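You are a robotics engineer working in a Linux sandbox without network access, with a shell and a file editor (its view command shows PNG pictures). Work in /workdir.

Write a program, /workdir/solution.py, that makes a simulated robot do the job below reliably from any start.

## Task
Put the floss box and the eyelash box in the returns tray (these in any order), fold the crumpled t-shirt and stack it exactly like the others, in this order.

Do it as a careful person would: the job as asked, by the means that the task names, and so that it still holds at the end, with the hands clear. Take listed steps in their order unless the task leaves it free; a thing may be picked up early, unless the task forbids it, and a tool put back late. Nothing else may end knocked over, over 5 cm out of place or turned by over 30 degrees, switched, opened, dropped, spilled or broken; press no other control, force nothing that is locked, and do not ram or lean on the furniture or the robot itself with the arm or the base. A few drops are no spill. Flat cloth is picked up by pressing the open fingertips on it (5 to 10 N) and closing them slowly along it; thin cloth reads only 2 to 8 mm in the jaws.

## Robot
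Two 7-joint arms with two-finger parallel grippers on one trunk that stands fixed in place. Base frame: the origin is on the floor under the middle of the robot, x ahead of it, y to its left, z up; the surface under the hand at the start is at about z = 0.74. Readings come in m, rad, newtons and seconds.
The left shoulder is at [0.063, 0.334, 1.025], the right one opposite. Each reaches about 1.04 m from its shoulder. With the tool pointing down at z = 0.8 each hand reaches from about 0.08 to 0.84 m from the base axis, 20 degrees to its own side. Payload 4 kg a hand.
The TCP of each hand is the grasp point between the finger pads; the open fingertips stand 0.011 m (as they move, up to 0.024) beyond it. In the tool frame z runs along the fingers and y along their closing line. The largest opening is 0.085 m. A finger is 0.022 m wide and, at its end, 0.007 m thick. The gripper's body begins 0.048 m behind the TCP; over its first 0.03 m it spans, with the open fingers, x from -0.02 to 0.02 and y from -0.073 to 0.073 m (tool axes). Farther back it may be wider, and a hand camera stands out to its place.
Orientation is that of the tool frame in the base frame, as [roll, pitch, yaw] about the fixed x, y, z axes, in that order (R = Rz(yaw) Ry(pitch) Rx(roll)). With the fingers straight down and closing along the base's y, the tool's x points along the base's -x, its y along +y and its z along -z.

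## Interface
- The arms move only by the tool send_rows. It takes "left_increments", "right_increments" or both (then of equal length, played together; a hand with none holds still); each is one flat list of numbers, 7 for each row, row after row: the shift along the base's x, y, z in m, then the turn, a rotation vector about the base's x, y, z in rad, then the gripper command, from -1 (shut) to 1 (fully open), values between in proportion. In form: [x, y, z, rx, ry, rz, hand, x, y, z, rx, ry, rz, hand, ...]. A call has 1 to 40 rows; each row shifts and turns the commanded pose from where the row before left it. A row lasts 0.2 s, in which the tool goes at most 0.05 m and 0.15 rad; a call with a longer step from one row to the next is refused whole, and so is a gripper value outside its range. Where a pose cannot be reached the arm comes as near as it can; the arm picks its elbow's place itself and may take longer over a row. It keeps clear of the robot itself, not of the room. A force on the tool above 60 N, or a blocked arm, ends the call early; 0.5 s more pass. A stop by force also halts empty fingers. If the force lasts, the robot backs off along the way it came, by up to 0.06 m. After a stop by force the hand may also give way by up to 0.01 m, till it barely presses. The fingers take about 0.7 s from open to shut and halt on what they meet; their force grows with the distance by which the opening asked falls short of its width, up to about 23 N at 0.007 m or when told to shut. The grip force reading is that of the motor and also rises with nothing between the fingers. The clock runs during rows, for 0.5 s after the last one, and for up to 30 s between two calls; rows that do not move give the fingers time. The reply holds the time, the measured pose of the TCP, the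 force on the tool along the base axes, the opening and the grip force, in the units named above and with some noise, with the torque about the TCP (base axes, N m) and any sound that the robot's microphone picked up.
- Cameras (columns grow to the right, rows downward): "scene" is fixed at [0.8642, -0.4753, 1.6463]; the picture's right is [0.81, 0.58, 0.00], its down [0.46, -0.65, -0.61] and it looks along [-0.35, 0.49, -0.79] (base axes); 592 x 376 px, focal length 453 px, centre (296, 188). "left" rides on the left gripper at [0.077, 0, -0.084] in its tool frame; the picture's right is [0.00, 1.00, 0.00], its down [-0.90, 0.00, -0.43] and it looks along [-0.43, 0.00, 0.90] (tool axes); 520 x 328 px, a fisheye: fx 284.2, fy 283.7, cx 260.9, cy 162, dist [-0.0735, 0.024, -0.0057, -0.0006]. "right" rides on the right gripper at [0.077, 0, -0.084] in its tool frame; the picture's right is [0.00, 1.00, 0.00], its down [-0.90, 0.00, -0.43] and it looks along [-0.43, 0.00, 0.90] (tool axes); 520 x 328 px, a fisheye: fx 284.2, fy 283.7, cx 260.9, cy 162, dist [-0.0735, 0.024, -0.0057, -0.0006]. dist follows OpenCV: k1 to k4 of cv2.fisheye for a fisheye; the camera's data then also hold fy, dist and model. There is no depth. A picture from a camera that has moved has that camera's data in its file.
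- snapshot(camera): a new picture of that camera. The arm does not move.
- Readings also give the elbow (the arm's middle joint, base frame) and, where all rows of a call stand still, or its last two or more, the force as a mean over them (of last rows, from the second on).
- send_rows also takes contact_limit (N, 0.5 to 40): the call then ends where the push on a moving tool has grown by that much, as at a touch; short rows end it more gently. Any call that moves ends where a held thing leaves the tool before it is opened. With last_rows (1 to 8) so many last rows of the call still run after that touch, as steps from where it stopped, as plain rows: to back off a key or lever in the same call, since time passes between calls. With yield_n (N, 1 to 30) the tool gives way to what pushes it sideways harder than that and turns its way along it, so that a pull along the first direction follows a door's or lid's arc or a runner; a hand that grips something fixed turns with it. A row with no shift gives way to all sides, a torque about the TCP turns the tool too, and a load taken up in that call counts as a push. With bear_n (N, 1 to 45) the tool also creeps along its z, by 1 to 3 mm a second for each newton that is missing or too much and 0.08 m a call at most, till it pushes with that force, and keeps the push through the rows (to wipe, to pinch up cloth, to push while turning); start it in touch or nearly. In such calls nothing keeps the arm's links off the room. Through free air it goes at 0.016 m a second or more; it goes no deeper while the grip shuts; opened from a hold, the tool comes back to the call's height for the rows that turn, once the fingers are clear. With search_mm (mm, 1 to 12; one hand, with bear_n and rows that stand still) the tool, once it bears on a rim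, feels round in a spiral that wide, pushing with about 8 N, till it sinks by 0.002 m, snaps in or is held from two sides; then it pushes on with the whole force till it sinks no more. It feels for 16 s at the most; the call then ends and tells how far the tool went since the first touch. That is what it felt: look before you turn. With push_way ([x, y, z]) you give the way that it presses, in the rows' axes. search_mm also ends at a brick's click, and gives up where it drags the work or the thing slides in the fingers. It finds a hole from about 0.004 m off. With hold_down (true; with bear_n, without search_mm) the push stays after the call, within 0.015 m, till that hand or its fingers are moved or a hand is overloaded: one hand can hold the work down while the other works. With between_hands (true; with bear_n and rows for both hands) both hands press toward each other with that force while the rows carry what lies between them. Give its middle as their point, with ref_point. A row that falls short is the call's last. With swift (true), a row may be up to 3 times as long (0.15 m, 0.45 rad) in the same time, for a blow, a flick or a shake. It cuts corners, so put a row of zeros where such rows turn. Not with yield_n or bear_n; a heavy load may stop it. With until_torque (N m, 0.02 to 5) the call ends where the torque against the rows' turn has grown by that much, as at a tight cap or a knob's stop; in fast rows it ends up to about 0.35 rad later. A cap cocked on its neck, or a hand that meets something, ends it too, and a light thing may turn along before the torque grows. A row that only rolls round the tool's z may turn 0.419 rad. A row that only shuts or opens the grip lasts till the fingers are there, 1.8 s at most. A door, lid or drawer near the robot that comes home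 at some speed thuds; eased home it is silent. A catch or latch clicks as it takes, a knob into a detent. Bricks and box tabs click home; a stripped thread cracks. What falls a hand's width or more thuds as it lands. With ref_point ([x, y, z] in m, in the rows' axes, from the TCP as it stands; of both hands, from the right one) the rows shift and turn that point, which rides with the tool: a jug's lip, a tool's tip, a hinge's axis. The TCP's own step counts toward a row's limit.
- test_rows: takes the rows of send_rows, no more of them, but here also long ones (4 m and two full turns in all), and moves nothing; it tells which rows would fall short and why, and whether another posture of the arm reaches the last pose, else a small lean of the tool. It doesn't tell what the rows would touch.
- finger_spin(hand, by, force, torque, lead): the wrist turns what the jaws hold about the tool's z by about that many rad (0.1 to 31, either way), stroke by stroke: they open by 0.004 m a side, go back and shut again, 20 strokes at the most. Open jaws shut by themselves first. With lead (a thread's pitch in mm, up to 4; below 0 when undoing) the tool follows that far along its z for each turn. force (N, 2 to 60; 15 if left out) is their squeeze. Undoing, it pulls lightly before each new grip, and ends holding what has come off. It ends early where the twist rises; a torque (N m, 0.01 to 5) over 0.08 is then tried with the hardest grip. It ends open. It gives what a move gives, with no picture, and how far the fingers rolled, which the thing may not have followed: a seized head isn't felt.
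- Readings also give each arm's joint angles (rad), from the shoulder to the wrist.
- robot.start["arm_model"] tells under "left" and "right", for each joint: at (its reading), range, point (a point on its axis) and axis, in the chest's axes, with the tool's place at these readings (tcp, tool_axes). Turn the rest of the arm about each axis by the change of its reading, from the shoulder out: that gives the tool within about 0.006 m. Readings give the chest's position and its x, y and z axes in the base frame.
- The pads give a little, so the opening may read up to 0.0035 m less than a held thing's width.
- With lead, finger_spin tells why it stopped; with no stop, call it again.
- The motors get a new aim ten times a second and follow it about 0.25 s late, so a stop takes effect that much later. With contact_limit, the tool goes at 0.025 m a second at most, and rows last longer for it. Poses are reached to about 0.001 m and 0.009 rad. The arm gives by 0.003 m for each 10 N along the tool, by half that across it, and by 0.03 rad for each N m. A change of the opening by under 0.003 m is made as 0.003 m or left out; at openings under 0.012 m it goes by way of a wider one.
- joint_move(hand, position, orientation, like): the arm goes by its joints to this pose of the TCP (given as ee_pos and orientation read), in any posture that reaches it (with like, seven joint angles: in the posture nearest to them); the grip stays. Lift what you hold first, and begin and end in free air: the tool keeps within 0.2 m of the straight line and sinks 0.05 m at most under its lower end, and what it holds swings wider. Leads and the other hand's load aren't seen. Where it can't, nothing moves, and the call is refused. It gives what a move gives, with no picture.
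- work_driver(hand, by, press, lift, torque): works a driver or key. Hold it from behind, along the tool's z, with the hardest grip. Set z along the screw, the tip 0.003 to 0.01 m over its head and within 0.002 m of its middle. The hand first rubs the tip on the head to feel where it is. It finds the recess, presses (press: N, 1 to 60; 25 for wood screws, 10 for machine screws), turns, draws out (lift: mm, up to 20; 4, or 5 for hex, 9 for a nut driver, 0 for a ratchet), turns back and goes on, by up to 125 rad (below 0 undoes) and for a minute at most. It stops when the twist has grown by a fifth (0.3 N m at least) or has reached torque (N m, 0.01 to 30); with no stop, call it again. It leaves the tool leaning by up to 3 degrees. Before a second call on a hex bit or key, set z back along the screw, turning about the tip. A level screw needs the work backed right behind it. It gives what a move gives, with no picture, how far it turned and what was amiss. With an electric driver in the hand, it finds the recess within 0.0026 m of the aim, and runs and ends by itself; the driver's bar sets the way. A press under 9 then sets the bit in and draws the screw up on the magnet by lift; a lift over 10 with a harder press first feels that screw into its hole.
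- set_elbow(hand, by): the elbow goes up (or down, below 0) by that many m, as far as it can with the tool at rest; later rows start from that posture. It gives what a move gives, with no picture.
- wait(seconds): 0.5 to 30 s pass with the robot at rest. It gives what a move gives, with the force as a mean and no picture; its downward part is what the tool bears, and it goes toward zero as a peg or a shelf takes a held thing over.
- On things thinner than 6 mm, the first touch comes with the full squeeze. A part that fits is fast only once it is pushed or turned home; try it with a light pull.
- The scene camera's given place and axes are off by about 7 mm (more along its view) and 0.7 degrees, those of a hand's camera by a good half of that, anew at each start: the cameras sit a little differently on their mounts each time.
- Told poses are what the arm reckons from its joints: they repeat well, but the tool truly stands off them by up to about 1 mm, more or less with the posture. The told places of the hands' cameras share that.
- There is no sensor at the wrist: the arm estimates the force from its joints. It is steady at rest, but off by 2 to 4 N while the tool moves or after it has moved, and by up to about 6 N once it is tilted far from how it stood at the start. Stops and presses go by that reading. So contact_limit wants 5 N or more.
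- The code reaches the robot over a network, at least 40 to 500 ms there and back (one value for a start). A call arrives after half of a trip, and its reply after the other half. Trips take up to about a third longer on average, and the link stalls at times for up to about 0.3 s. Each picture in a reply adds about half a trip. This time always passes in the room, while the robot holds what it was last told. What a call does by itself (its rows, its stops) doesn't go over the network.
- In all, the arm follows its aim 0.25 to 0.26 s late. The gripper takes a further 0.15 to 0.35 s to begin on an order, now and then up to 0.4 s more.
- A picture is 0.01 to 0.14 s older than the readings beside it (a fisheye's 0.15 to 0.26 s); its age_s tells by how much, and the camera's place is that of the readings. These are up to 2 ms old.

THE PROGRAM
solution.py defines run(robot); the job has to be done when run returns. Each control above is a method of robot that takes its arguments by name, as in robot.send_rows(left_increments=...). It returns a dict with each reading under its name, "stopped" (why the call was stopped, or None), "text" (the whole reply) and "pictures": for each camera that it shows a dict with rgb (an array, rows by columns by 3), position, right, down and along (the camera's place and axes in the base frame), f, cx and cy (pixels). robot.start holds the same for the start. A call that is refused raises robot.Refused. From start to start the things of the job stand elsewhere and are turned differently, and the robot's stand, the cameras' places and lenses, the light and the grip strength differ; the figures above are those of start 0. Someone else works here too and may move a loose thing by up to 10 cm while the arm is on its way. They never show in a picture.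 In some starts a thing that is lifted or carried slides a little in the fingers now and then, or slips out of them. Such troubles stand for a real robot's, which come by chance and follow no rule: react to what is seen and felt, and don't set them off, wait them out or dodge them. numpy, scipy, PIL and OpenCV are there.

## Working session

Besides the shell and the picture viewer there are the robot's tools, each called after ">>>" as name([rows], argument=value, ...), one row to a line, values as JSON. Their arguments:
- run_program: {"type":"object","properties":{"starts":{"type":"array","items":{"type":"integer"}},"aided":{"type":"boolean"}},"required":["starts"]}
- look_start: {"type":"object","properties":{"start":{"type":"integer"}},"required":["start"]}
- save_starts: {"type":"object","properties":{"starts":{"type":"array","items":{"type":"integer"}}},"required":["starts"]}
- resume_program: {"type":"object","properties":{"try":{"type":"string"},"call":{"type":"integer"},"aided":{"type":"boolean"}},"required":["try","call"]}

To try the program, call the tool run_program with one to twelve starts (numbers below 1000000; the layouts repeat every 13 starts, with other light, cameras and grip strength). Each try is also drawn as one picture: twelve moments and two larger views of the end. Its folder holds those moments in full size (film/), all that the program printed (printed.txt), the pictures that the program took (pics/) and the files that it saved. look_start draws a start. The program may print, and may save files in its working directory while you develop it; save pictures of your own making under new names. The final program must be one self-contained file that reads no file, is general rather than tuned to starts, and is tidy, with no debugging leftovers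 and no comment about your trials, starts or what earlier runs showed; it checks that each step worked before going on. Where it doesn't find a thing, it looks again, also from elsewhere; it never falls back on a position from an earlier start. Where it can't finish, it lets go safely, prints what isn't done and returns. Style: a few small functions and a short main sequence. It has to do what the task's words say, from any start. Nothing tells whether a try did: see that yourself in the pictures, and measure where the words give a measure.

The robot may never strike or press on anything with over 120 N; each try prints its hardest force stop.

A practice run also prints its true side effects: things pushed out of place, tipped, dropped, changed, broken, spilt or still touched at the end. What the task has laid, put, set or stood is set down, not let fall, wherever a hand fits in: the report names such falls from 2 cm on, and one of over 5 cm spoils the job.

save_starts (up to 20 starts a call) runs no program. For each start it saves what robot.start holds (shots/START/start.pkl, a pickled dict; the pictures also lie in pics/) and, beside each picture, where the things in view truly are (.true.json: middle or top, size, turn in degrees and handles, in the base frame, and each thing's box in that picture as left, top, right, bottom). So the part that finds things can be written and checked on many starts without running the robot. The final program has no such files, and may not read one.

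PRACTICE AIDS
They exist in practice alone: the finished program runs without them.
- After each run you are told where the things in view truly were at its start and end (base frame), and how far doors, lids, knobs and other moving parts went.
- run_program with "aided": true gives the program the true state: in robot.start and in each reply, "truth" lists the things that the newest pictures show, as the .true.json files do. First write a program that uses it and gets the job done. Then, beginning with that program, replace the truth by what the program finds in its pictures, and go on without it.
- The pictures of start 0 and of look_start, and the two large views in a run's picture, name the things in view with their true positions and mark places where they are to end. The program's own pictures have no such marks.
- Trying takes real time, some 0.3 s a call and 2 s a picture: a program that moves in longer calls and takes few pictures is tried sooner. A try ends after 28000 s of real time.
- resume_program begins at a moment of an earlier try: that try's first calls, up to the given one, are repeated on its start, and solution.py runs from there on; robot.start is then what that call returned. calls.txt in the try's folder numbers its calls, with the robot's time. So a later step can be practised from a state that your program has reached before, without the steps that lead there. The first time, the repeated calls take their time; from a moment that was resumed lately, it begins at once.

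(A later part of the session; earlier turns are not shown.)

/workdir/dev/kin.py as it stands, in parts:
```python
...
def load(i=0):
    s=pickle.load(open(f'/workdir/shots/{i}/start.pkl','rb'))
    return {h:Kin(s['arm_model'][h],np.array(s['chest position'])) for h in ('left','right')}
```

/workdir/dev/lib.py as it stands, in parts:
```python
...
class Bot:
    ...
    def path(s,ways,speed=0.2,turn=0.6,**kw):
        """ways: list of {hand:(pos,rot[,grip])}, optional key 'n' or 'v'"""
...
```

>>> run_program(starts=[1,2,4,5,6,7,8,9,10,11,12,16], aided=true)

```text
start 1: the program ran to its end; ended at 32 s after 22 calls; force stops 0; side effects: none; picture: runs/013_start1/film.png
truly, at the start (base frame, m): floss box middle [0.56, 0.291, 0.752], turned -7.0 degrees; returns top [0.754, 0.329, 0.744], turned -75.0 degrees; eyelash box middle [0.607, -0.238, 0.75], turned 172.0 degrees; pink t-shirt middle [0.715, 0.03, 0.752], its own corners (two of the hem, then the upper outer ends) [[0.812, 0.156, 0.763], [0.667, 0.007, 0.771], [0.78, -0.206, 0.741], [0.568, 0.048, 0.753]], the middle of its top edge [0.769, 0.047, 0.742], 42% lying open; returns tray middle [0.754, 0.329, 0.76], turned -75.0 degrees
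truly, at the end (base frame, m): floss box middle [0.56, 0.291, 0.752], turned -7.0 degrees; returns top [0.754, 0.329, 0.744], turned -75.0 degrees; eyelash box middle [0.607, -0.238, 0.75], turned 172.0 degrees; pink t-shirt middle [0.715, 0.03, 0.752], its own corners (two of the hem, then the upper outer ends) [[0.812, 0.156, 0.763], [0.667, 0.007, 0.771], [0.78, -0.206, 0.741], [0.568, 0.048, 0.753]], the middle of its top edge [0.769, 0.047, 0.742], 42% lying open; returns tray middle [0.754, 0.329, 0.76], turned -75.0 degrees; folded pink t-shirt middle [0.821, -0.352, 0.792], turned -107.0 degrees; folded pink t-shirt middle [0.819, -0.355, 0.771], turned -106.0 degrees; folded pink t-shirt middle [0.823, -0.36, 0.75], turned -108.0 degrees

start 2: the program ran to its end; ended at 31 s after 22 calls; force stops 0; side effects: none; picture: runs/013_start2/film.png
truly, at the start (base frame, m): floss box middle [0.573, 0.348, 0.752], turned 25.0 degrees; returns top [0.758, 0.358, 0.744], turned -56.0 degrees; eyelash box middle [0.572, -0.317, 0.75], turned -167.0 degrees; pink t-shirt middle [0.672, 0.094, 0.752], its own corners (two of the hem, then the upper outer ends) [[0.812, 0.171, 0.763], [0.619, 0.092, 0.771], [0.637, -0.148, 0.741], [0.544, 0.169, 0.753]], the middle of its top edge [0.728, 0.088, 0.742], 42% lying open; returns tray middle [0.758, 0.358, 0.76], turned -56.0 degrees; folded pink t-shirt middle [0.849, -0.242, 0.792], turned -80.0 degrees; folded pink t-shirt middle [0.849, -0.237, 0.771], turned -79.0 degrees; folded pink t-shirt middle [0.857, -0.242, 0.75], turned -81.0 degrees
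truly, at the end (base frame, m): floss box middle [0.573, 0.348, 0.752], turned 25.0 degrees; returns top [0.758, 0.358, 0.744], turned -56.0 degrees; eyelash box middle [0.572, -0.317, 0.75], turned -167.0 degrees; pink t-shirt middle [0.672, 0.094, 0.752], its own corners (two of the hem, then the upper outer ends) [[0.812, 0.171, 0.763], [0.619, 0.092, 0.771], [0.637, -0.148, 0.741], [0.544, 0.169, 0.753]], the middle of its top edge [0.728, 0.088, 0.742], 42% lying open; returns tray middle [0.758, 0.358, 0.76], turned -56.0 degrees; folded pink t-shirt middle [0.849, -0.242, 0.792], turned -80.0 degrees; folded pink t-shirt middle [0.849, -0.237, 0.771], turned -79.0 degrees; folded pink t-shirt middle [0.857, -0.242, 0.75], turned -81.0 degrees

start 4: the program ran to its end; ended at 32 s after 22 calls; force stops 0; side effects: none; picture: runs/013_start4/film.png
truly, at the start (base frame, m): floss box middle [0.588, 0.247, 0.752], turned -18.0 degrees; returns top [0.753, 0.304, 0.744], turned -64.0 degrees; eyelash box middle [0.616, -0.31, 0.75], turned 159.0 degrees; pink t-shirt middle [0.743, 0.032, 0.752], its own corners (two of the hem, then the upper outer ends) [[0.894, 0.083, 0.762], [0.69, 0.04, 0.771], [0.666, -0.2, 0.741], [0.63, 0.129, 0.753]], the middle of its top edge [0.797, 0.017, 0.742], 42% lying open; returns tray middle [0.753, 0.304, 0.76], turned -64.0 degrees
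truly, at the end (base frame, m): floss box middle [0.588, 0.247, 0.752], turned -18.0 degrees; returns top [0.753, 0.304, 0.744], turned -64.0 degrees; eyelash box middle [0.616, -0.31, 0.75], turned 159.0 degrees; pink t-shirt middle [0.743, 0.032, 0.752], its own corners (two of the hem, then the upper outer ends) [[0.894, 0.083, 0.762], [0.69, 0.04, 0.771], [0.666, -0.2, 0.741], [0.63, 0.129, 0.753]], the middle of its top edge [0.797, 0.017, 0.742], 42% lying open; returns tray middle [0.753, 0.304, 0.76], turned -64.0 degrees; folded pink t-shirt middle [0.856, -0.404, 0.792], turned -79.0 degrees; folded pink t-shirt middle [0.856, -0.399, 0.771], turned -78.0 degrees; folded pink t-shirt middle [0.864, -0.403, 0.75], turned -81.0 degrees

start 5: the program ran to its end; ended at 37 s after 22 calls; force stops 0; side effects: none; picture: runs/013_start5/film.png
truly, at the start (base frame, m): floss box middle [0.583, 0.322, 0.752], turned -11.0 degrees; returns top [0.747, 0.352, 0.744], turned -57.0 degrees; eyelash box middle [0.573, -0.231, 0.75], turned -143.0 degrees; pink t-shirt middle [0.677, 0.02, 0.752], its own corners (two of the hem, then the upper outer ends) [[0.791, 0.131, 0.763], [0.626, 0.004, 0.771], [0.708, -0.222, 0.741], [0.533, 0.058, 0.753]], the middle of its top edge [0.732, 0.03, 0.742], 42% lying open; returns tray middle [0.747, 0.352, 0.76], turned -57.0 degrees
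truly, at the end (base frame, m): floss box middle [0.583, 0.322, 0.752], turned -11.0 degrees; returns top [0.747, 0.352, 0.744], turned -57.0 degrees; eyelash box middle [0.573, -0.231, 0.75], turned -143.0 degrees; pink t-shirt middle [0.677, 0.02, 0.752], its own corners (two of the hem, then the upper outer ends) [[0.791, 0.131, 0.763], [0.626, 0.004, 0.771], [0.708, -0.222, 0.741], [0.533, 0.058, 0.753]], the middle of its top edge [0.732, 0.03, 0.742], 42% lying open; returns tray middle [0.747, 0.352, 0.76], turned -57.0 degrees; folded pink t-shirt middle [0.808, -0.348, 0.792], turned -87.0 degrees; folded pink t-shirt middle [0.809, -0.345, 0.771], turned -86.0 degrees; folded pink t-shirt middle [0.816, -0.352, 0.75], turned -89.0 degrees

start 6: the program ran to its end; ended at 37 s after 22 calls; force stops 0; side effects: none; picture: runs/013_start6/film.png
truly, at the start (base frame, m): floss box middle [0.574, 0.383, 0.752], turned -17.0 degrees; returns top [0.742, 0.448, 0.744], turned -115.0 degrees; eyelash box middle [0.598, -0.225, 0.75], turned 175.0 degrees; pink t-shirt middle [0.707, 0.141, 0.752], its own corners (two of the hem, then the upper outer ends) [[0.858, 0.189, 0.762], [0.654, 0.148, 0.771], [0.628, -0.091, 0.741], [0.595, 0.238, 0.753]], the middle of its top edge [0.761, 0.125, 0.742], 42% lying open; returns tray middle [0.742, 0.448, 0.76], turned -115.0 degrees
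truly, at the end (base frame, m): floss box middle [0.574, 0.383, 0.752], turned -17.0 degrees; returns top [0.742, 0.448, 0.744], turned -115.0 degrees; eyelash box middle [0.598, -0.225, 0.75], turned 175.0 degrees; pink t-shirt middle [0.707, 0.141, 0.752], its own corners (two of the hem, then the upper outer ends) [[0.858, 0.189, 0.762], [0.654, 0.148, 0.771], [0.628, -0.091, 0.741], [0.595, 0.238, 0.753]], the middle of its top edge [0.761, 0.125, 0.742], 42% lying open; folded pink t-shirt middle [0.801, -0.289, 0.792], turned -98.0 degrees; folded pink t-shirt middle [0.8, -0.294, 0.771], turned -97.0 degrees; returns tray middle [0.742, 0.448, 0.76], turned -115.0 degrees; folded pink t-shirt middle [0.805, -0.303, 0.75], turned -99.0 degrees

start 7: the program ran to its end; ended at 39 s after 22 calls; force stops 0; side effects: none; picture: runs/013_start7/film.png
truly, at the start (base frame, m): floss box middle [0.569, 0.292, 0.752], turned -9.0 degrees; returns top [0.726, 0.322, 0.744], turned -91.0 degrees; eyelash box middle [0.625, -0.354, 0.75], turned -159.0 degrees; pink t-shirt middle [0.698, 0.085, 0.752], its own corners (two of the hem, then the upper outer ends) [[0.841, 0.155, 0.763], [0.645, 0.086, 0.771], [0.652, -0.155, 0.741], [0.574, 0.167, 0.753]], the middle of its top edge [0.754, 0.077, 0.742], 42% lying open; folded pink t-shirt middle [0.821, -0.31, 0.792], turned -88.0 degrees; folded pink t-shirt middle [0.822, -0.308, 0.771], turned -87.0 degrees; folded pink t-shirt middle [0.827, -0.315, 0.75], turned -90.0 degrees; returns tray middle [0.726, 0.322, 0.76], turned -91.0 degrees
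truly, at the end (base frame, m): floss box middle [0.569, 0.292, 0.752], turned -9.0 degrees; returns top [0.726, 0.322, 0.744], turned -91.0 degrees; eyelash box middle [0.625, -0.354, 0.75], turned -159.0 degrees; pink t-shirt middle [0.698, 0.085, 0.752], its own corners (two of the hem, then the upper outer ends) [[0.841, 0.155, 0.763], [0.645, 0.086, 0.771], [0.652, -0.155, 0.741], [0.574, 0.167, 0.753]], the middle of its top edge [0.754, 0.077, 0.742], 42% lying open; returns tray middle [0.726, 0.322, 0.76], turned -91.0 degrees; folded pink t-shirt middle [0.821, -0.31, 0.792], turned -88.0 degrees; folded pink t-shirt middle [0.822, -0.308, 0.771], turned -87.0 degrees; folded pink t-shirt middle [0.827, -0.315, 0.75], turned -90.0 degrees

start 8: the program ran to its end; ended at 30 s after 22 calls; force stops 0; side effects: none; picture: runs/013_start8/film.png
truly, at the start (base frame, m): floss box middle [0.552, 0.221, 0.752], turned -20.0 degrees; returns top [0.719, 0.387, 0.744], turned -89.0 degrees; eyelash box middle [0.6, -0.345, 0.75], turned -172.0 degrees; pink t-shirt middle [0.77, 0.035, 0.752], its own corners (two of the hem, then the upper outer ends) [[0.924, 0.075, 0.763], [0.717, 0.046, 0.771], [0.677, -0.191, 0.741], [0.664, 0.14, 0.753]], the middle of its top edge [0.822, 0.016, 0.742], 42% lying open; returns tray middle [0.719, 0.387, 0.76], turned -89.0 degrees
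truly, at the end (base frame, m): floss box middle [0.552, 0.221, 0.752], turned -20.0 degrees; returns top [0.719, 0.387, 0.744], turned -89.0 degrees; eyelash box middle [0.6, -0.345, 0.75], turned -172.0 degrees; pink t-shirt middle [0.77, 0.035, 0.752], its own corners (two of the hem, then the upper outer ends) [[0.924, 0.075, 0.763], [0.717, 0.046, 0.771], [0.677, -0.191, 0.741], [0.664, 0.14, 0.753]], the middle of its top edge [0.822, 0.016, 0.742], 42% lying open; returns tray middle [0.719, 0.387, 0.76], turned -89.0 degrees; folded pink t-shirt middle [0.865, -0.284, 0.792], turned -112.0 degrees; folded pink t-shirt middle [0.862, -0.283, 0.771], turned -111.0 degrees; folded pink t-shirt middle [0.866, -0.289, 0.75], turned -113.0 degrees

start 9: the program ran to its end; ended at 30 s after 22 calls; force stops 0; side effects: none; picture: runs/013_start9/film.png
truly, at the start (base frame, m): floss box middle [0.563, 0.392, 0.752], turned 8.0 degrees; returns top [0.753, 0.48, 0.744], turned -81.0 degrees; eyelash box middle [0.567, -0.233, 0.75], turned 164.0 degrees; pink t-shirt middle [0.652, 0.161, 0.752], its own corners (two of the hem, then the upper outer ends) [[0.773, 0.264, 0.763], [0.6, 0.148, 0.771], [0.666, -0.083, 0.741], [0.511, 0.209, 0.753]], the middle of its top edge [0.708, 0.166, 0.742], 41% lying open; returns tray middle [0.753, 0.48, 0.76], turned -81.0 degrees
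truly, at the end (base frame, m): floss box middle [0.563, 0.392, 0.752], turned 8.0 degrees; returns top [0.753, 0.48, 0.744], turned -81.0 degrees; eyelash box middle [0.567, -0.233, 0.75], turned 164.0 degrees; pink t-shirt middle [0.652, 0.161, 0.752], its own corners (two of the hem, then the upper outer ends) [[0.773, 0.264, 0.763], [0.6, 0.148, 0.771], [0.666, -0.083, 0.741], [0.511, 0.209, 0.753]], the middle of its top edge [0.708, 0.166, 0.742], 41% lying open; folded pink t-shirt middle [0.845, -0.267, 0.792], turned -56.0 degrees; returns tray middle [0.753, 0.48, 0.76], turned -81.0 degrees; folded pink t-shirt middle [0.843, -0.272, 0.771], turned -55.0 degrees; folded pink t-shirt middle [0.852, -0.274, 0.75], turned -57.0 degrees

start 10: the program ran to its end; ended at 31 s after 22 calls; force stops 0; side effects: none; picture: runs/013_start10/film.png
truly, at the start (base frame, m): floss box middle [0.578, 0.235, 0.752], turned -15.0 degrees; returns top [0.739, 0.258, 0.744], turned -108.0 degrees; eyelash box middle [0.573, -0.362, 0.75], turned 164.0 degrees; pink t-shirt middle [0.743, -0.013, 0.752], its own corners (two of the hem, then the upper outer ends) [[0.876, 0.074, 0.763], [0.69, -0.019, 0.771], [0.726, -0.257, 0.741], [0.61, 0.053, 0.753]], the middle of its top edge [0.799, -0.015, 0.742], 42% lying open; returns tray middle [0.739, 0.258, 0.76], turned -108.0 degrees; folded pink t-shirt middle [0.76, -0.456, 0.792], turned -85.0 degrees; folded pink t-shirt middle [0.761, -0.452, 0.771], turned -84.0 degrees
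truly, at the end (base frame, m): floss box middle [0.578, 0.235, 0.752], turned -15.0 degrees; returns top [0.739, 0.258, 0.744], turned -108.0 degrees; eyelash box middle [0.573, -0.362, 0.75], turned 164.0 degrees; pink t-shirt middle [0.743, -0.013, 0.752], its own corners (two of the hem, then the upper outer ends) [[0.876, 0.074, 0.763], [0.69, -0.019, 0.771], [0.726, -0.257, 0.741], [0.61, 0.053, 0.753]], the middle of its top edge [0.799, -0.015, 0.742], 42% lying open; returns tray middle [0.739, 0.258, 0.76], turned -108.0 degrees; folded pink t-shirt middle [0.76, -0.456, 0.792], turned -85.0 degrees; folded pink t-shirt middle [0.761, -0.452, 0.771], turned -84.0 degrees; folded pink t-shirt middle [0.768, -0.459, 0.75], turned -87.0 degrees

start 11: the program ran to its end; ended at 34 s after 22 calls; force stops 0; side effects: none; picture: runs/013_start11/film.png
truly, at the start (base frame, m): floss box middle [0.565, 0.236, 0.752], turned 15.0 degrees; returns top [0.745, 0.4, 0.744], turned -109.0 degrees; eyelash box middle [0.614, -0.287, 0.75], turned -179.0 degrees; pink t-shirt middle [0.701, 0.024, 0.752], its own corners (two of the hem, then the upper outer ends) [[0.836, 0.109, 0.762], [0.648, 0.019, 0.771], [0.68, -0.219, 0.741], [0.568, 0.092, 0.753]], the middle of its top edge [0.757, 0.022, 0.742], 42% lying open; folded pink t-shirt middle [0.807, -0.368, 0.792], turned -95.0 degrees; folded pink t-shirt middle [0.806, -0.371, 0.771], turned -93.0 degrees; returns tray middle [0.745, 0.4, 0.76], turned -109.0 degrees; folded pink t-shirt middle [0.811, -0.379, 0.75], turned -96.0 degrees
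truly, at the end (base frame, m): floss box middle [0.565, 0.236, 0.752], turned 15.0 degrees; returns top [0.745, 0.4, 0.744], turned -109.0 degrees; eyelash box middle [0.614, -0.287, 0.75], turned -179.0 degrees; pink t-shirt middle [0.701, 0.024, 0.752], its own corners (two of the hem, then the upper outer ends) [[0.836, 0.109, 0.762], [0.648, 0.019, 0.771], [0.68, -0.219, 0.741], [0.568, 0.092, 0.753]], the middle of its top edge [0.757, 0.022, 0.742], 42% lying open; returns tray middle [0.745, 0.4, 0.76], turned -109.0 degrees; folded pink t-shirt middle [0.807, -0.368, 0.792], turned -95.0 degrees; folded pink t-shirt middle [0.806, -0.371, 0.771], turned -93.0 degrees; folded pink t-shirt middle [0.811, -0.379, 0.75], turned -96.0 degrees

start 12: the program ran to its end; ended at 30 s after 22 calls; force stops 0; side effects: none; picture: runs/013_start12/film.png
truly, at the start (base frame, m): floss box middle [0.604, 0.231, 0.752], turned -15.0 degrees; returns top [0.728, 0.4, 0.744], turned -92.0 degrees; eyelash box middle [0.571, -0.399, 0.75], turned 153.0 degrees; pink t-shirt middle [0.658, 0.046, 0.752], its own corners (two of the hem, then the upper outer ends) [[0.799, 0.119, 0.763], [0.604, 0.045, 0.771], [0.617, -0.196, 0.741], [0.532, 0.124, 0.753]], the middle of its top edge [0.713, 0.039, 0.742], 42% lying open; returns tray middle [0.728, 0.4, 0.76], turned -92.0 degrees; folded pink t-shirt middle [0.829, -0.346, 0.792], turned -122.0 degrees; folded pink t-shirt middle [0.826, -0.341, 0.771], turned -121.0 degrees
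truly, at the end (base frame, m): floss box middle [0.604, 0.231, 0.752], turned -15.0 degrees; returns top [0.728, 0.4, 0.744], turned -92.0 degrees; eyelash box middle [0.571, -0.399, 0.75], turned 153.0 degrees; pink t-shirt middle [0.658, 0.046, 0.752], its own corners (two of the hem, then the upper outer ends) [[0.799, 0.119, 0.763], [0.604, 0.045, 0.771], [0.617, -0.196, 0.741], [0.532, 0.124, 0.753]], the middle of its top edge [0.713, 0.039, 0.742], 42% lying open; returns tray middle [0.728, 0.4, 0.76], turned -92.0 degrees; folded pink t-shirt middle [0.829, -0.346, 0.792], turned -122.0 degrees; folded pink t-shirt middle [0.826, -0.341, 0.771], turned -121.0 degrees; folded pink t-shirt middle [0.828, -0.349, 0.75], turned -123.0 degrees

start 16: the program ran to its end; ended at 33 s after 22 calls; force stops 0; side effects: none; picture: runs/013_start16/film.png
truly, at the start (base frame, m): floss box middle [0.562, 0.297, 0.752], turned -5.0 degrees; returns top [0.746, 0.31, 0.744], turned -76.0 degrees; eyelash box middle [0.604, -0.387, 0.75], turned -173.0 degrees; pink t-shirt middle [0.701, 0.046, 0.752], its own corners (two of the hem, then the upper outer ends) [[0.856, 0.083, 0.762], [0.649, 0.058, 0.771], [0.603, -0.178, 0.741], [0.597, 0.153, 0.753]], the middle of its top edge [0.753, 0.026, 0.742], 42% lying open; returns tray middle [0.746, 0.31, 0.76], turned -76.0 degrees; folded pink t-shirt middle [0.872, -0.253, 0.792], turned -107.0 degrees; folded pink t-shirt middle [0.869, -0.257, 0.771], turned -106.0 degrees; folded pink t-shirt middle [0.873, -0.262, 0.75], turned -108.0 degrees
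truly, at the end (base frame, m): floss box middle [0.562, 0.297, 0.752], turned -5.0 degrees; returns top [0.746, 0.31, 0.744], turned -76.0 degrees; eyelash box middle [0.604, -0.387, 0.75], turned -173.0 degrees; pink t-shirt middle [0.701, 0.046, 0.752], its own corners (two of the hem, then the upper outer ends) [[0.856, 0.083, 0.762], [0.649, 0.058, 0.771], [0.603, -0.178, 0.741], [0.597, 0.153, 0.753]], the middle of its top edge [0.753, 0.026, 0.742], 42% lying open; returns tray middle [0.746, 0.31, 0.76], turned -76.0 degrees; folded pink t-shirt middle [0.872, -0.253, 0.792], turned -107.0 degrees; folded pink t-shirt middle [0.869, -0.257, 0.771], turned -106.0 degrees; folded pink t-shirt middle [0.873, -0.262, 0.75], turned -108.0 degrees
```

```bash
cd /workdir; ls runs/013_start4/pics/*.png | xargs -n1 basename | tr '\n' ' '; cat runs/013_start4/pics/003_left.json 2>/dev/null | head -c 700; python3 - <<'E'
import sys,glob; sys.path.insert(0,'dev')
from lib import *
ims=[]
for s in (1,2,4,5,6,7,8,9,10,11,12,16):
    fs=[f for f in sorted(glob.glob(f'runs/013_start{s}/pics/*.png')) if 'scene' not in f][2:]
    ims.append(np.hstack([cv2.resize(cv2.imread(fs[i]),(312,197),interpolation=cv2.INTER_AREA) for i in (0,1,8)]))
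cv2.imwrite('tmp/z.png',np.vstack([np.hstack(ims[i:i+2]) for i in range(0,12,2)]))
E
```

```text
000_left.png 000_right.png 000_scene.png 005_left.png 006_right.png 007_left.png 008_right.png 011_left.png 012_right.png 016_left.png 017_right.png 020_left.png 021_right.png 025_left.png 026_right.png 
```

View /workdir/tmp/z.png

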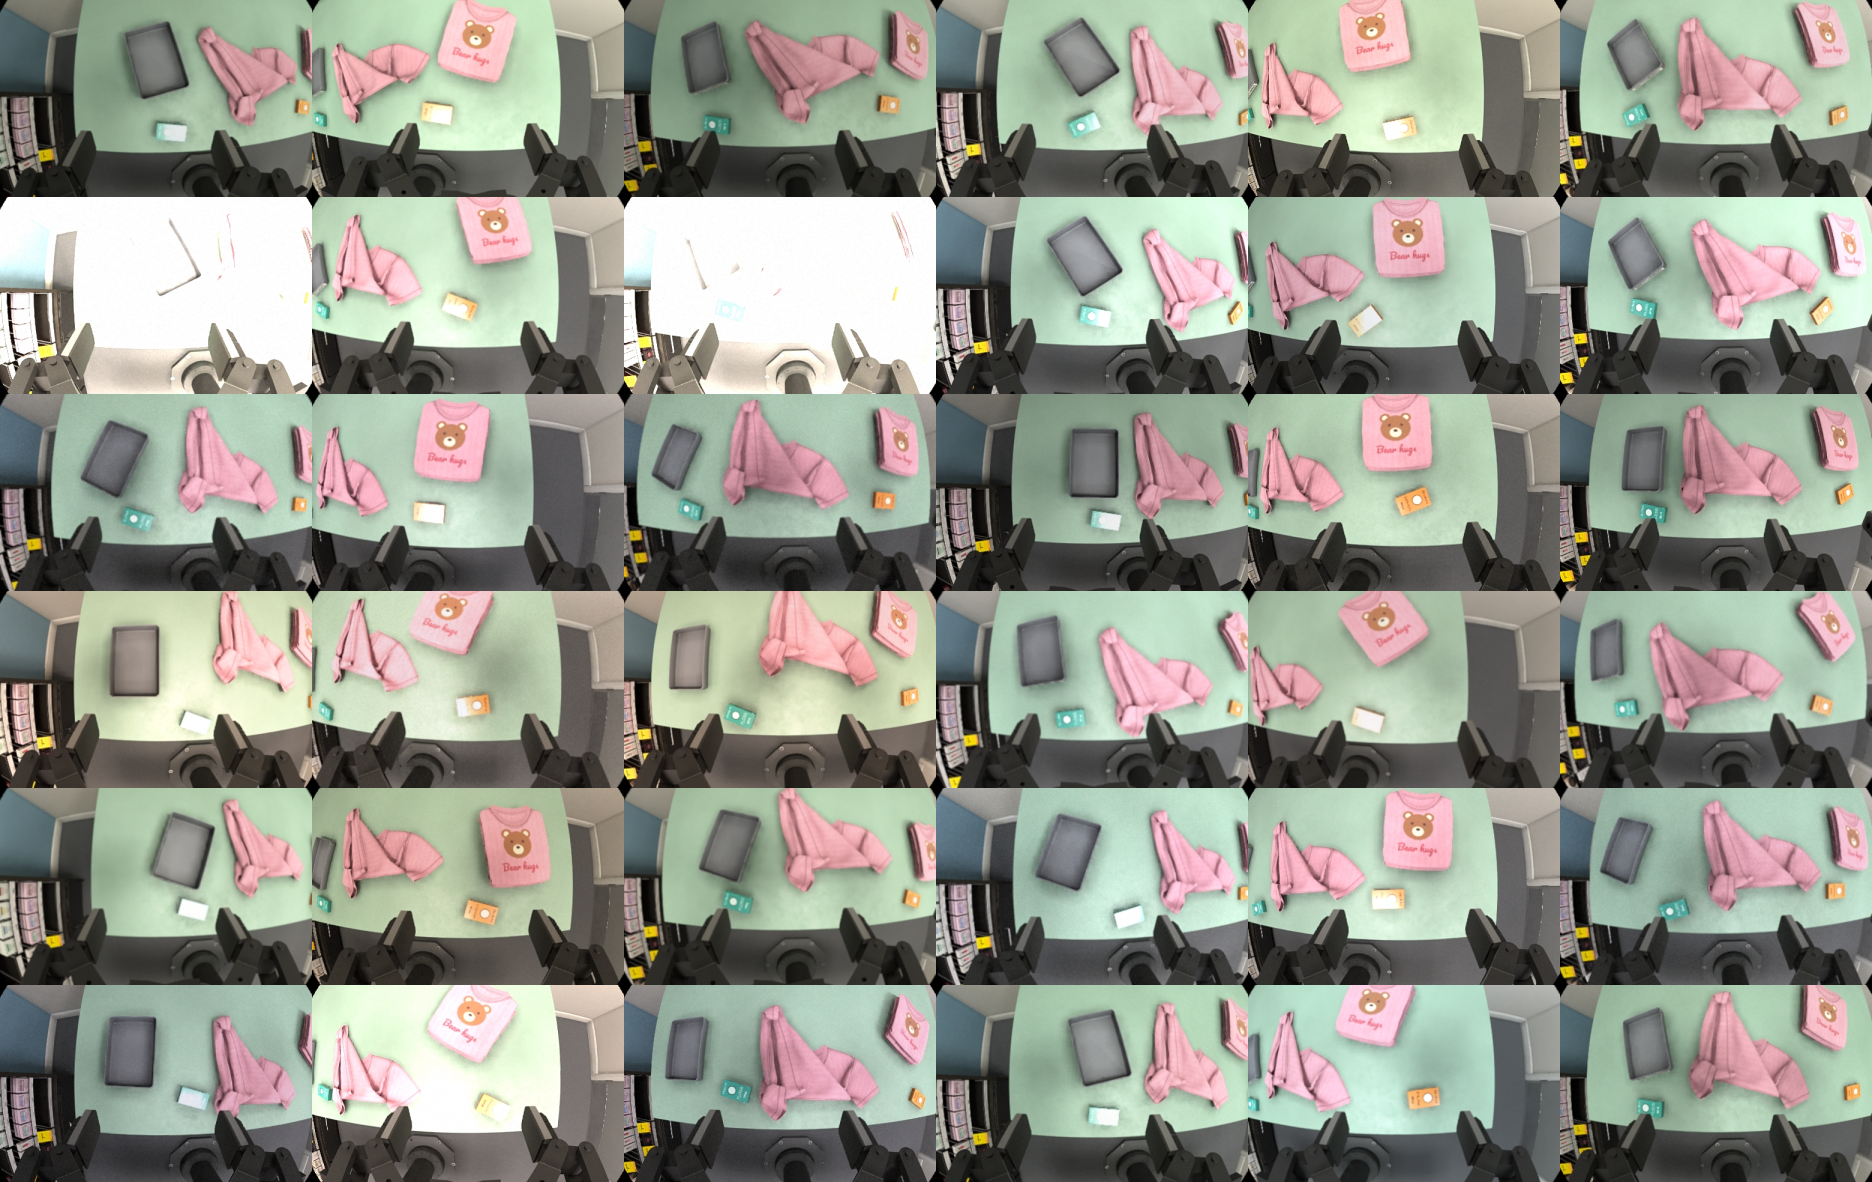

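```bash
cd /workdir; cat runs/013_start4/pics/005_left.json; echo; python3 - <<'E'
import glob,cv2,numpy as np
print([ (f[-13:-4],round(float((cv2.imread(f).min(2)>=250).mean()),2)) for f in sorted(glob.glob('runs/013_start4/pics/*left.png'))])
out=[]
for d in sorted(glob.glob('shots/*'))+sorted(glob.glob('runs/01[12]_*')):
    out.append(d.split('/')[-1].split('start')[-1]+':'+'/'.join('%d'%(100*(cv2.imread(f'{d}/pics/000_{c}.png')[...,1]>=253).mean()) for c in('left','right','scene')))
print(' '.join(out))
import json
for s in (4,12,1):
  for f in sorted(glob.glob(f'runs/013_start{s}/pics/00[56]*.json')):
    if 'true' in f: continue
    c=json.load(open(f)); print(s,{k:c[k] for k in c if k not in('right','down','along')})
E
```

```text
{"position": [0.6534, 0.3299, 1.2091], "right": [-0.0035, -1.0, -0.0032], "down": [-1.0, 0.0035, 0.0063], "along": [-0.0063, 0.0032, -1.0], "f": 284.2, "cx": 260.9, "cy": 162.0, "fy": 283.7, "dist": [-0.0735, 0.024, -0.0057, -0.0006], "model": "fisheye", "age_s": 0.169}
[('/000_left', 0.68), ('/005_left', 0.64), ('/007_left', 0.63), ('/011_left', 0.71), ('/016_left', 0.76), ('/020_left', 0.7), ('/025_left', 0.67)]
0:0/38/4 1:0/22/0 10:0/0/1 11:0/0/0 12:0/28/0 13:0/0/0 14:0/0/0 15:0/0/0 16:0/17/0 17:0/0/0 18:0/0/0 19:0/0/0 2:3/0/0 3:0/0/0 4:62/0/0 5:0/0/0 6:0/1/0 7:0/4/0 8:19/0/1 9:0/0/0 26:0/0/0 39:0/0/0 52:0/26/0 65:0/0/0 78:0/3/16 91:0/0/7 104:2/0/0 117:0/0/0 130:0/0/0 143:0/0/0 156:0/0/0 169:22/21/30 182:0/0/0 195:3/14/0 208:0/0/0 221:0/0/0 234:0/12/1 247:0/7/0
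4 {'position': [0.6534, 0.3299, 1.2091], 'f': 284.2, 'cx': 260.9, 'cy': 162.0, 'fy': 283.7, 'dist': [-0.0735, 0.024, -0.0057, -0.0006], 'model': 'fisheye', 'age_s': 0.169}
4 {'position': [0.6561, -0.3295, 1.2098], 'f': 284.2, 'cx': 260.9, 'cy': 162.0, 'fy': 283.7, 'dist': [-0.0735, 0.024, -0.0057, -0.0006], 'model': 'fisheye', 'age_s': 0.163}
12 {'position': [0.6534, 0.3299, 1.2088], 'f': 284.2, 'cx': 260.9, 'cy': 162.0, 'fy': 283.7, 'dist': [-0.0735, 0.024, -0.0057, -0.0006], 'model': 'fisheye', 'age_s': 0.207}
12 {'position': [0.6544, -0.329, 1.2092], 'f': 284.2, 'cx': 260.9, 'cy': 162.0, 'fy': 283.7, 'dist': [-0.0735, 0.024, -0.0057, -0.0006], 'model': 'fisheye', 'age_s': 0.243}
1 {'position': [0.6537, 0.3294, 1.2091], 'f': 284.2, 'cx': 260.9, 'cy': 162.0, 'fy': 283.7, 'dist': [-0.0735, 0.024, -0.0057, -0.0006], 'model': 'fisheye', 'age_s': 0.216}
1 {'position': [0.6524, -0.3285, 1.2092], 'f': 284.2, 'cx': 260.9, 'cy': 162.0, 'fy': 283.7, 'dist': [-0.0735, 0.024, -0.0057, -0.0006], 'model': 'fisheye', 'age_s': 0.227}
```

>>> save_starts(starts=[300,301,302,303,304,305,306,307,308,309,310,311,312,313,314,315,316,317,318,319])

```text
shots/300: start.pkl, pics/000_scene.true.json, pics/000_right.true.json, pics/000_left.true.json
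shots/301: start.pkl, pics/000_scene.true.json, pics/000_right.true.json, pics/000_left.true.json
shots/302: start.pkl, pics/000_scene.true.json, pics/000_right.true.json, pics/000_left.true.json
shots/303: start.pkl, pics/000_scene.true.json, pics/000_right.true.json, pics/000_left.true.json
shots/304: start.pkl, pics/000_scene.true.json, pics/000_right.true.json, pics/000_left.true.json
shots/305: start.pkl, pics/000_scene.true.json, pics/000_right.true.json, pics/000_left.true.json
shots/306: start.pkl, pics/000_scene.true.json, pics/000_right.true.json, pics/000_left.true.json
shots/307: start.pkl, pics/000_scene.true.json, pics/000_right.true.json, pics/000_left.true.json
shots/308: start.pkl, pics/000_scene.true.json, pics/000_right.true.json, pics/000_left.true.json
shots/309: start.pkl, pics/000_scene.true.json, pics/000_right.true.json, pics/000_left.true.json
shots/310: start.pkl, pics/000_scene.true.json, pics/000_right.true.json, pics/000_left.true.json
shots/311: start.pkl, pics/000_scene.true.json, pics/000_right.true.json, pics/000_left.true.json
shots/312: start.pkl, pics/000_scene.true.json, pics/000_right.true.json, pics/000_left.true.json
shots/313: start.pkl, pics/000_scene.true.json, pics/000_right.true.json, pics/000_left.true.json
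shots/314: start.pkl, pics/000_scene.true.json, pics/000_right.true.json, pics/000_left.true.json
shots/315: start.pkl, pics/000_scene.true.json, pics/000_right.true.json, pics/000_left.true.json
shots/316: start.pkl, pics/000_scene.true.json, pics/000_right.true.json, pics/000_left.true.json
shots/317: start.pkl, pics/000_scene.true.json, pics/000_right.true.json, pics/000_left.true.json
shots/318: start.pkl, pics/000_scene.true.json, pics/000_right.true.json, pics/000_left.true.json
shots/319: start.pkl, pics/000_scene.true.json, pics/000_right.true.json, pics/000_left.true.json
```

```bash
cd /workdir; python3 - <<'E'
import glob,cv2,numpy as np
out=[]
for d in sorted(glob.glob('shots/3??')):
    out.append(d.split('/')[-1]+':'+'/'.join('%d'%(100*(cv2.imread(f'{d}/pics/000_{c}.png')[...,1]>=253).mean()) for c in('left','right','scene')))
print(' '.join(out))
ims=[cv2.resize(cv2.imread(f'shots/{s}/pics/000_{c}.png'),(390,246)) for s in (4,17,303,316) for c in ('left','right','scene')]
ims+= [cv2.resize(cv2.imread(f),(390,246)) for f in ('runs/013_start4/pics/011_left.png','runs/013_start4/pics/025_left.png','runs/013_start12/pics/026_right.png','runs/013_start12/pics/021_right.png')]
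cv2.imwrite('tmp/z.png',np.vstack([np.hstack(ims[i:i+4]) for i in range(0,16,4)]))
E
```

```text
300:2/20/0 301:0/0/1 302:17/0/0 303:8/0/0 304:0/1/0 305:0/0/1 306:0/4/0 307:0/0/0 308:0/0/0 309:0/0/7 310:1/0/0 311:0/0/0 312:0/0/0 313:0/1/0 314:0/0/0 315:0/17/1 316:0/40/1 317:0/0/0 318:0/7/0 319:0/0/0
```

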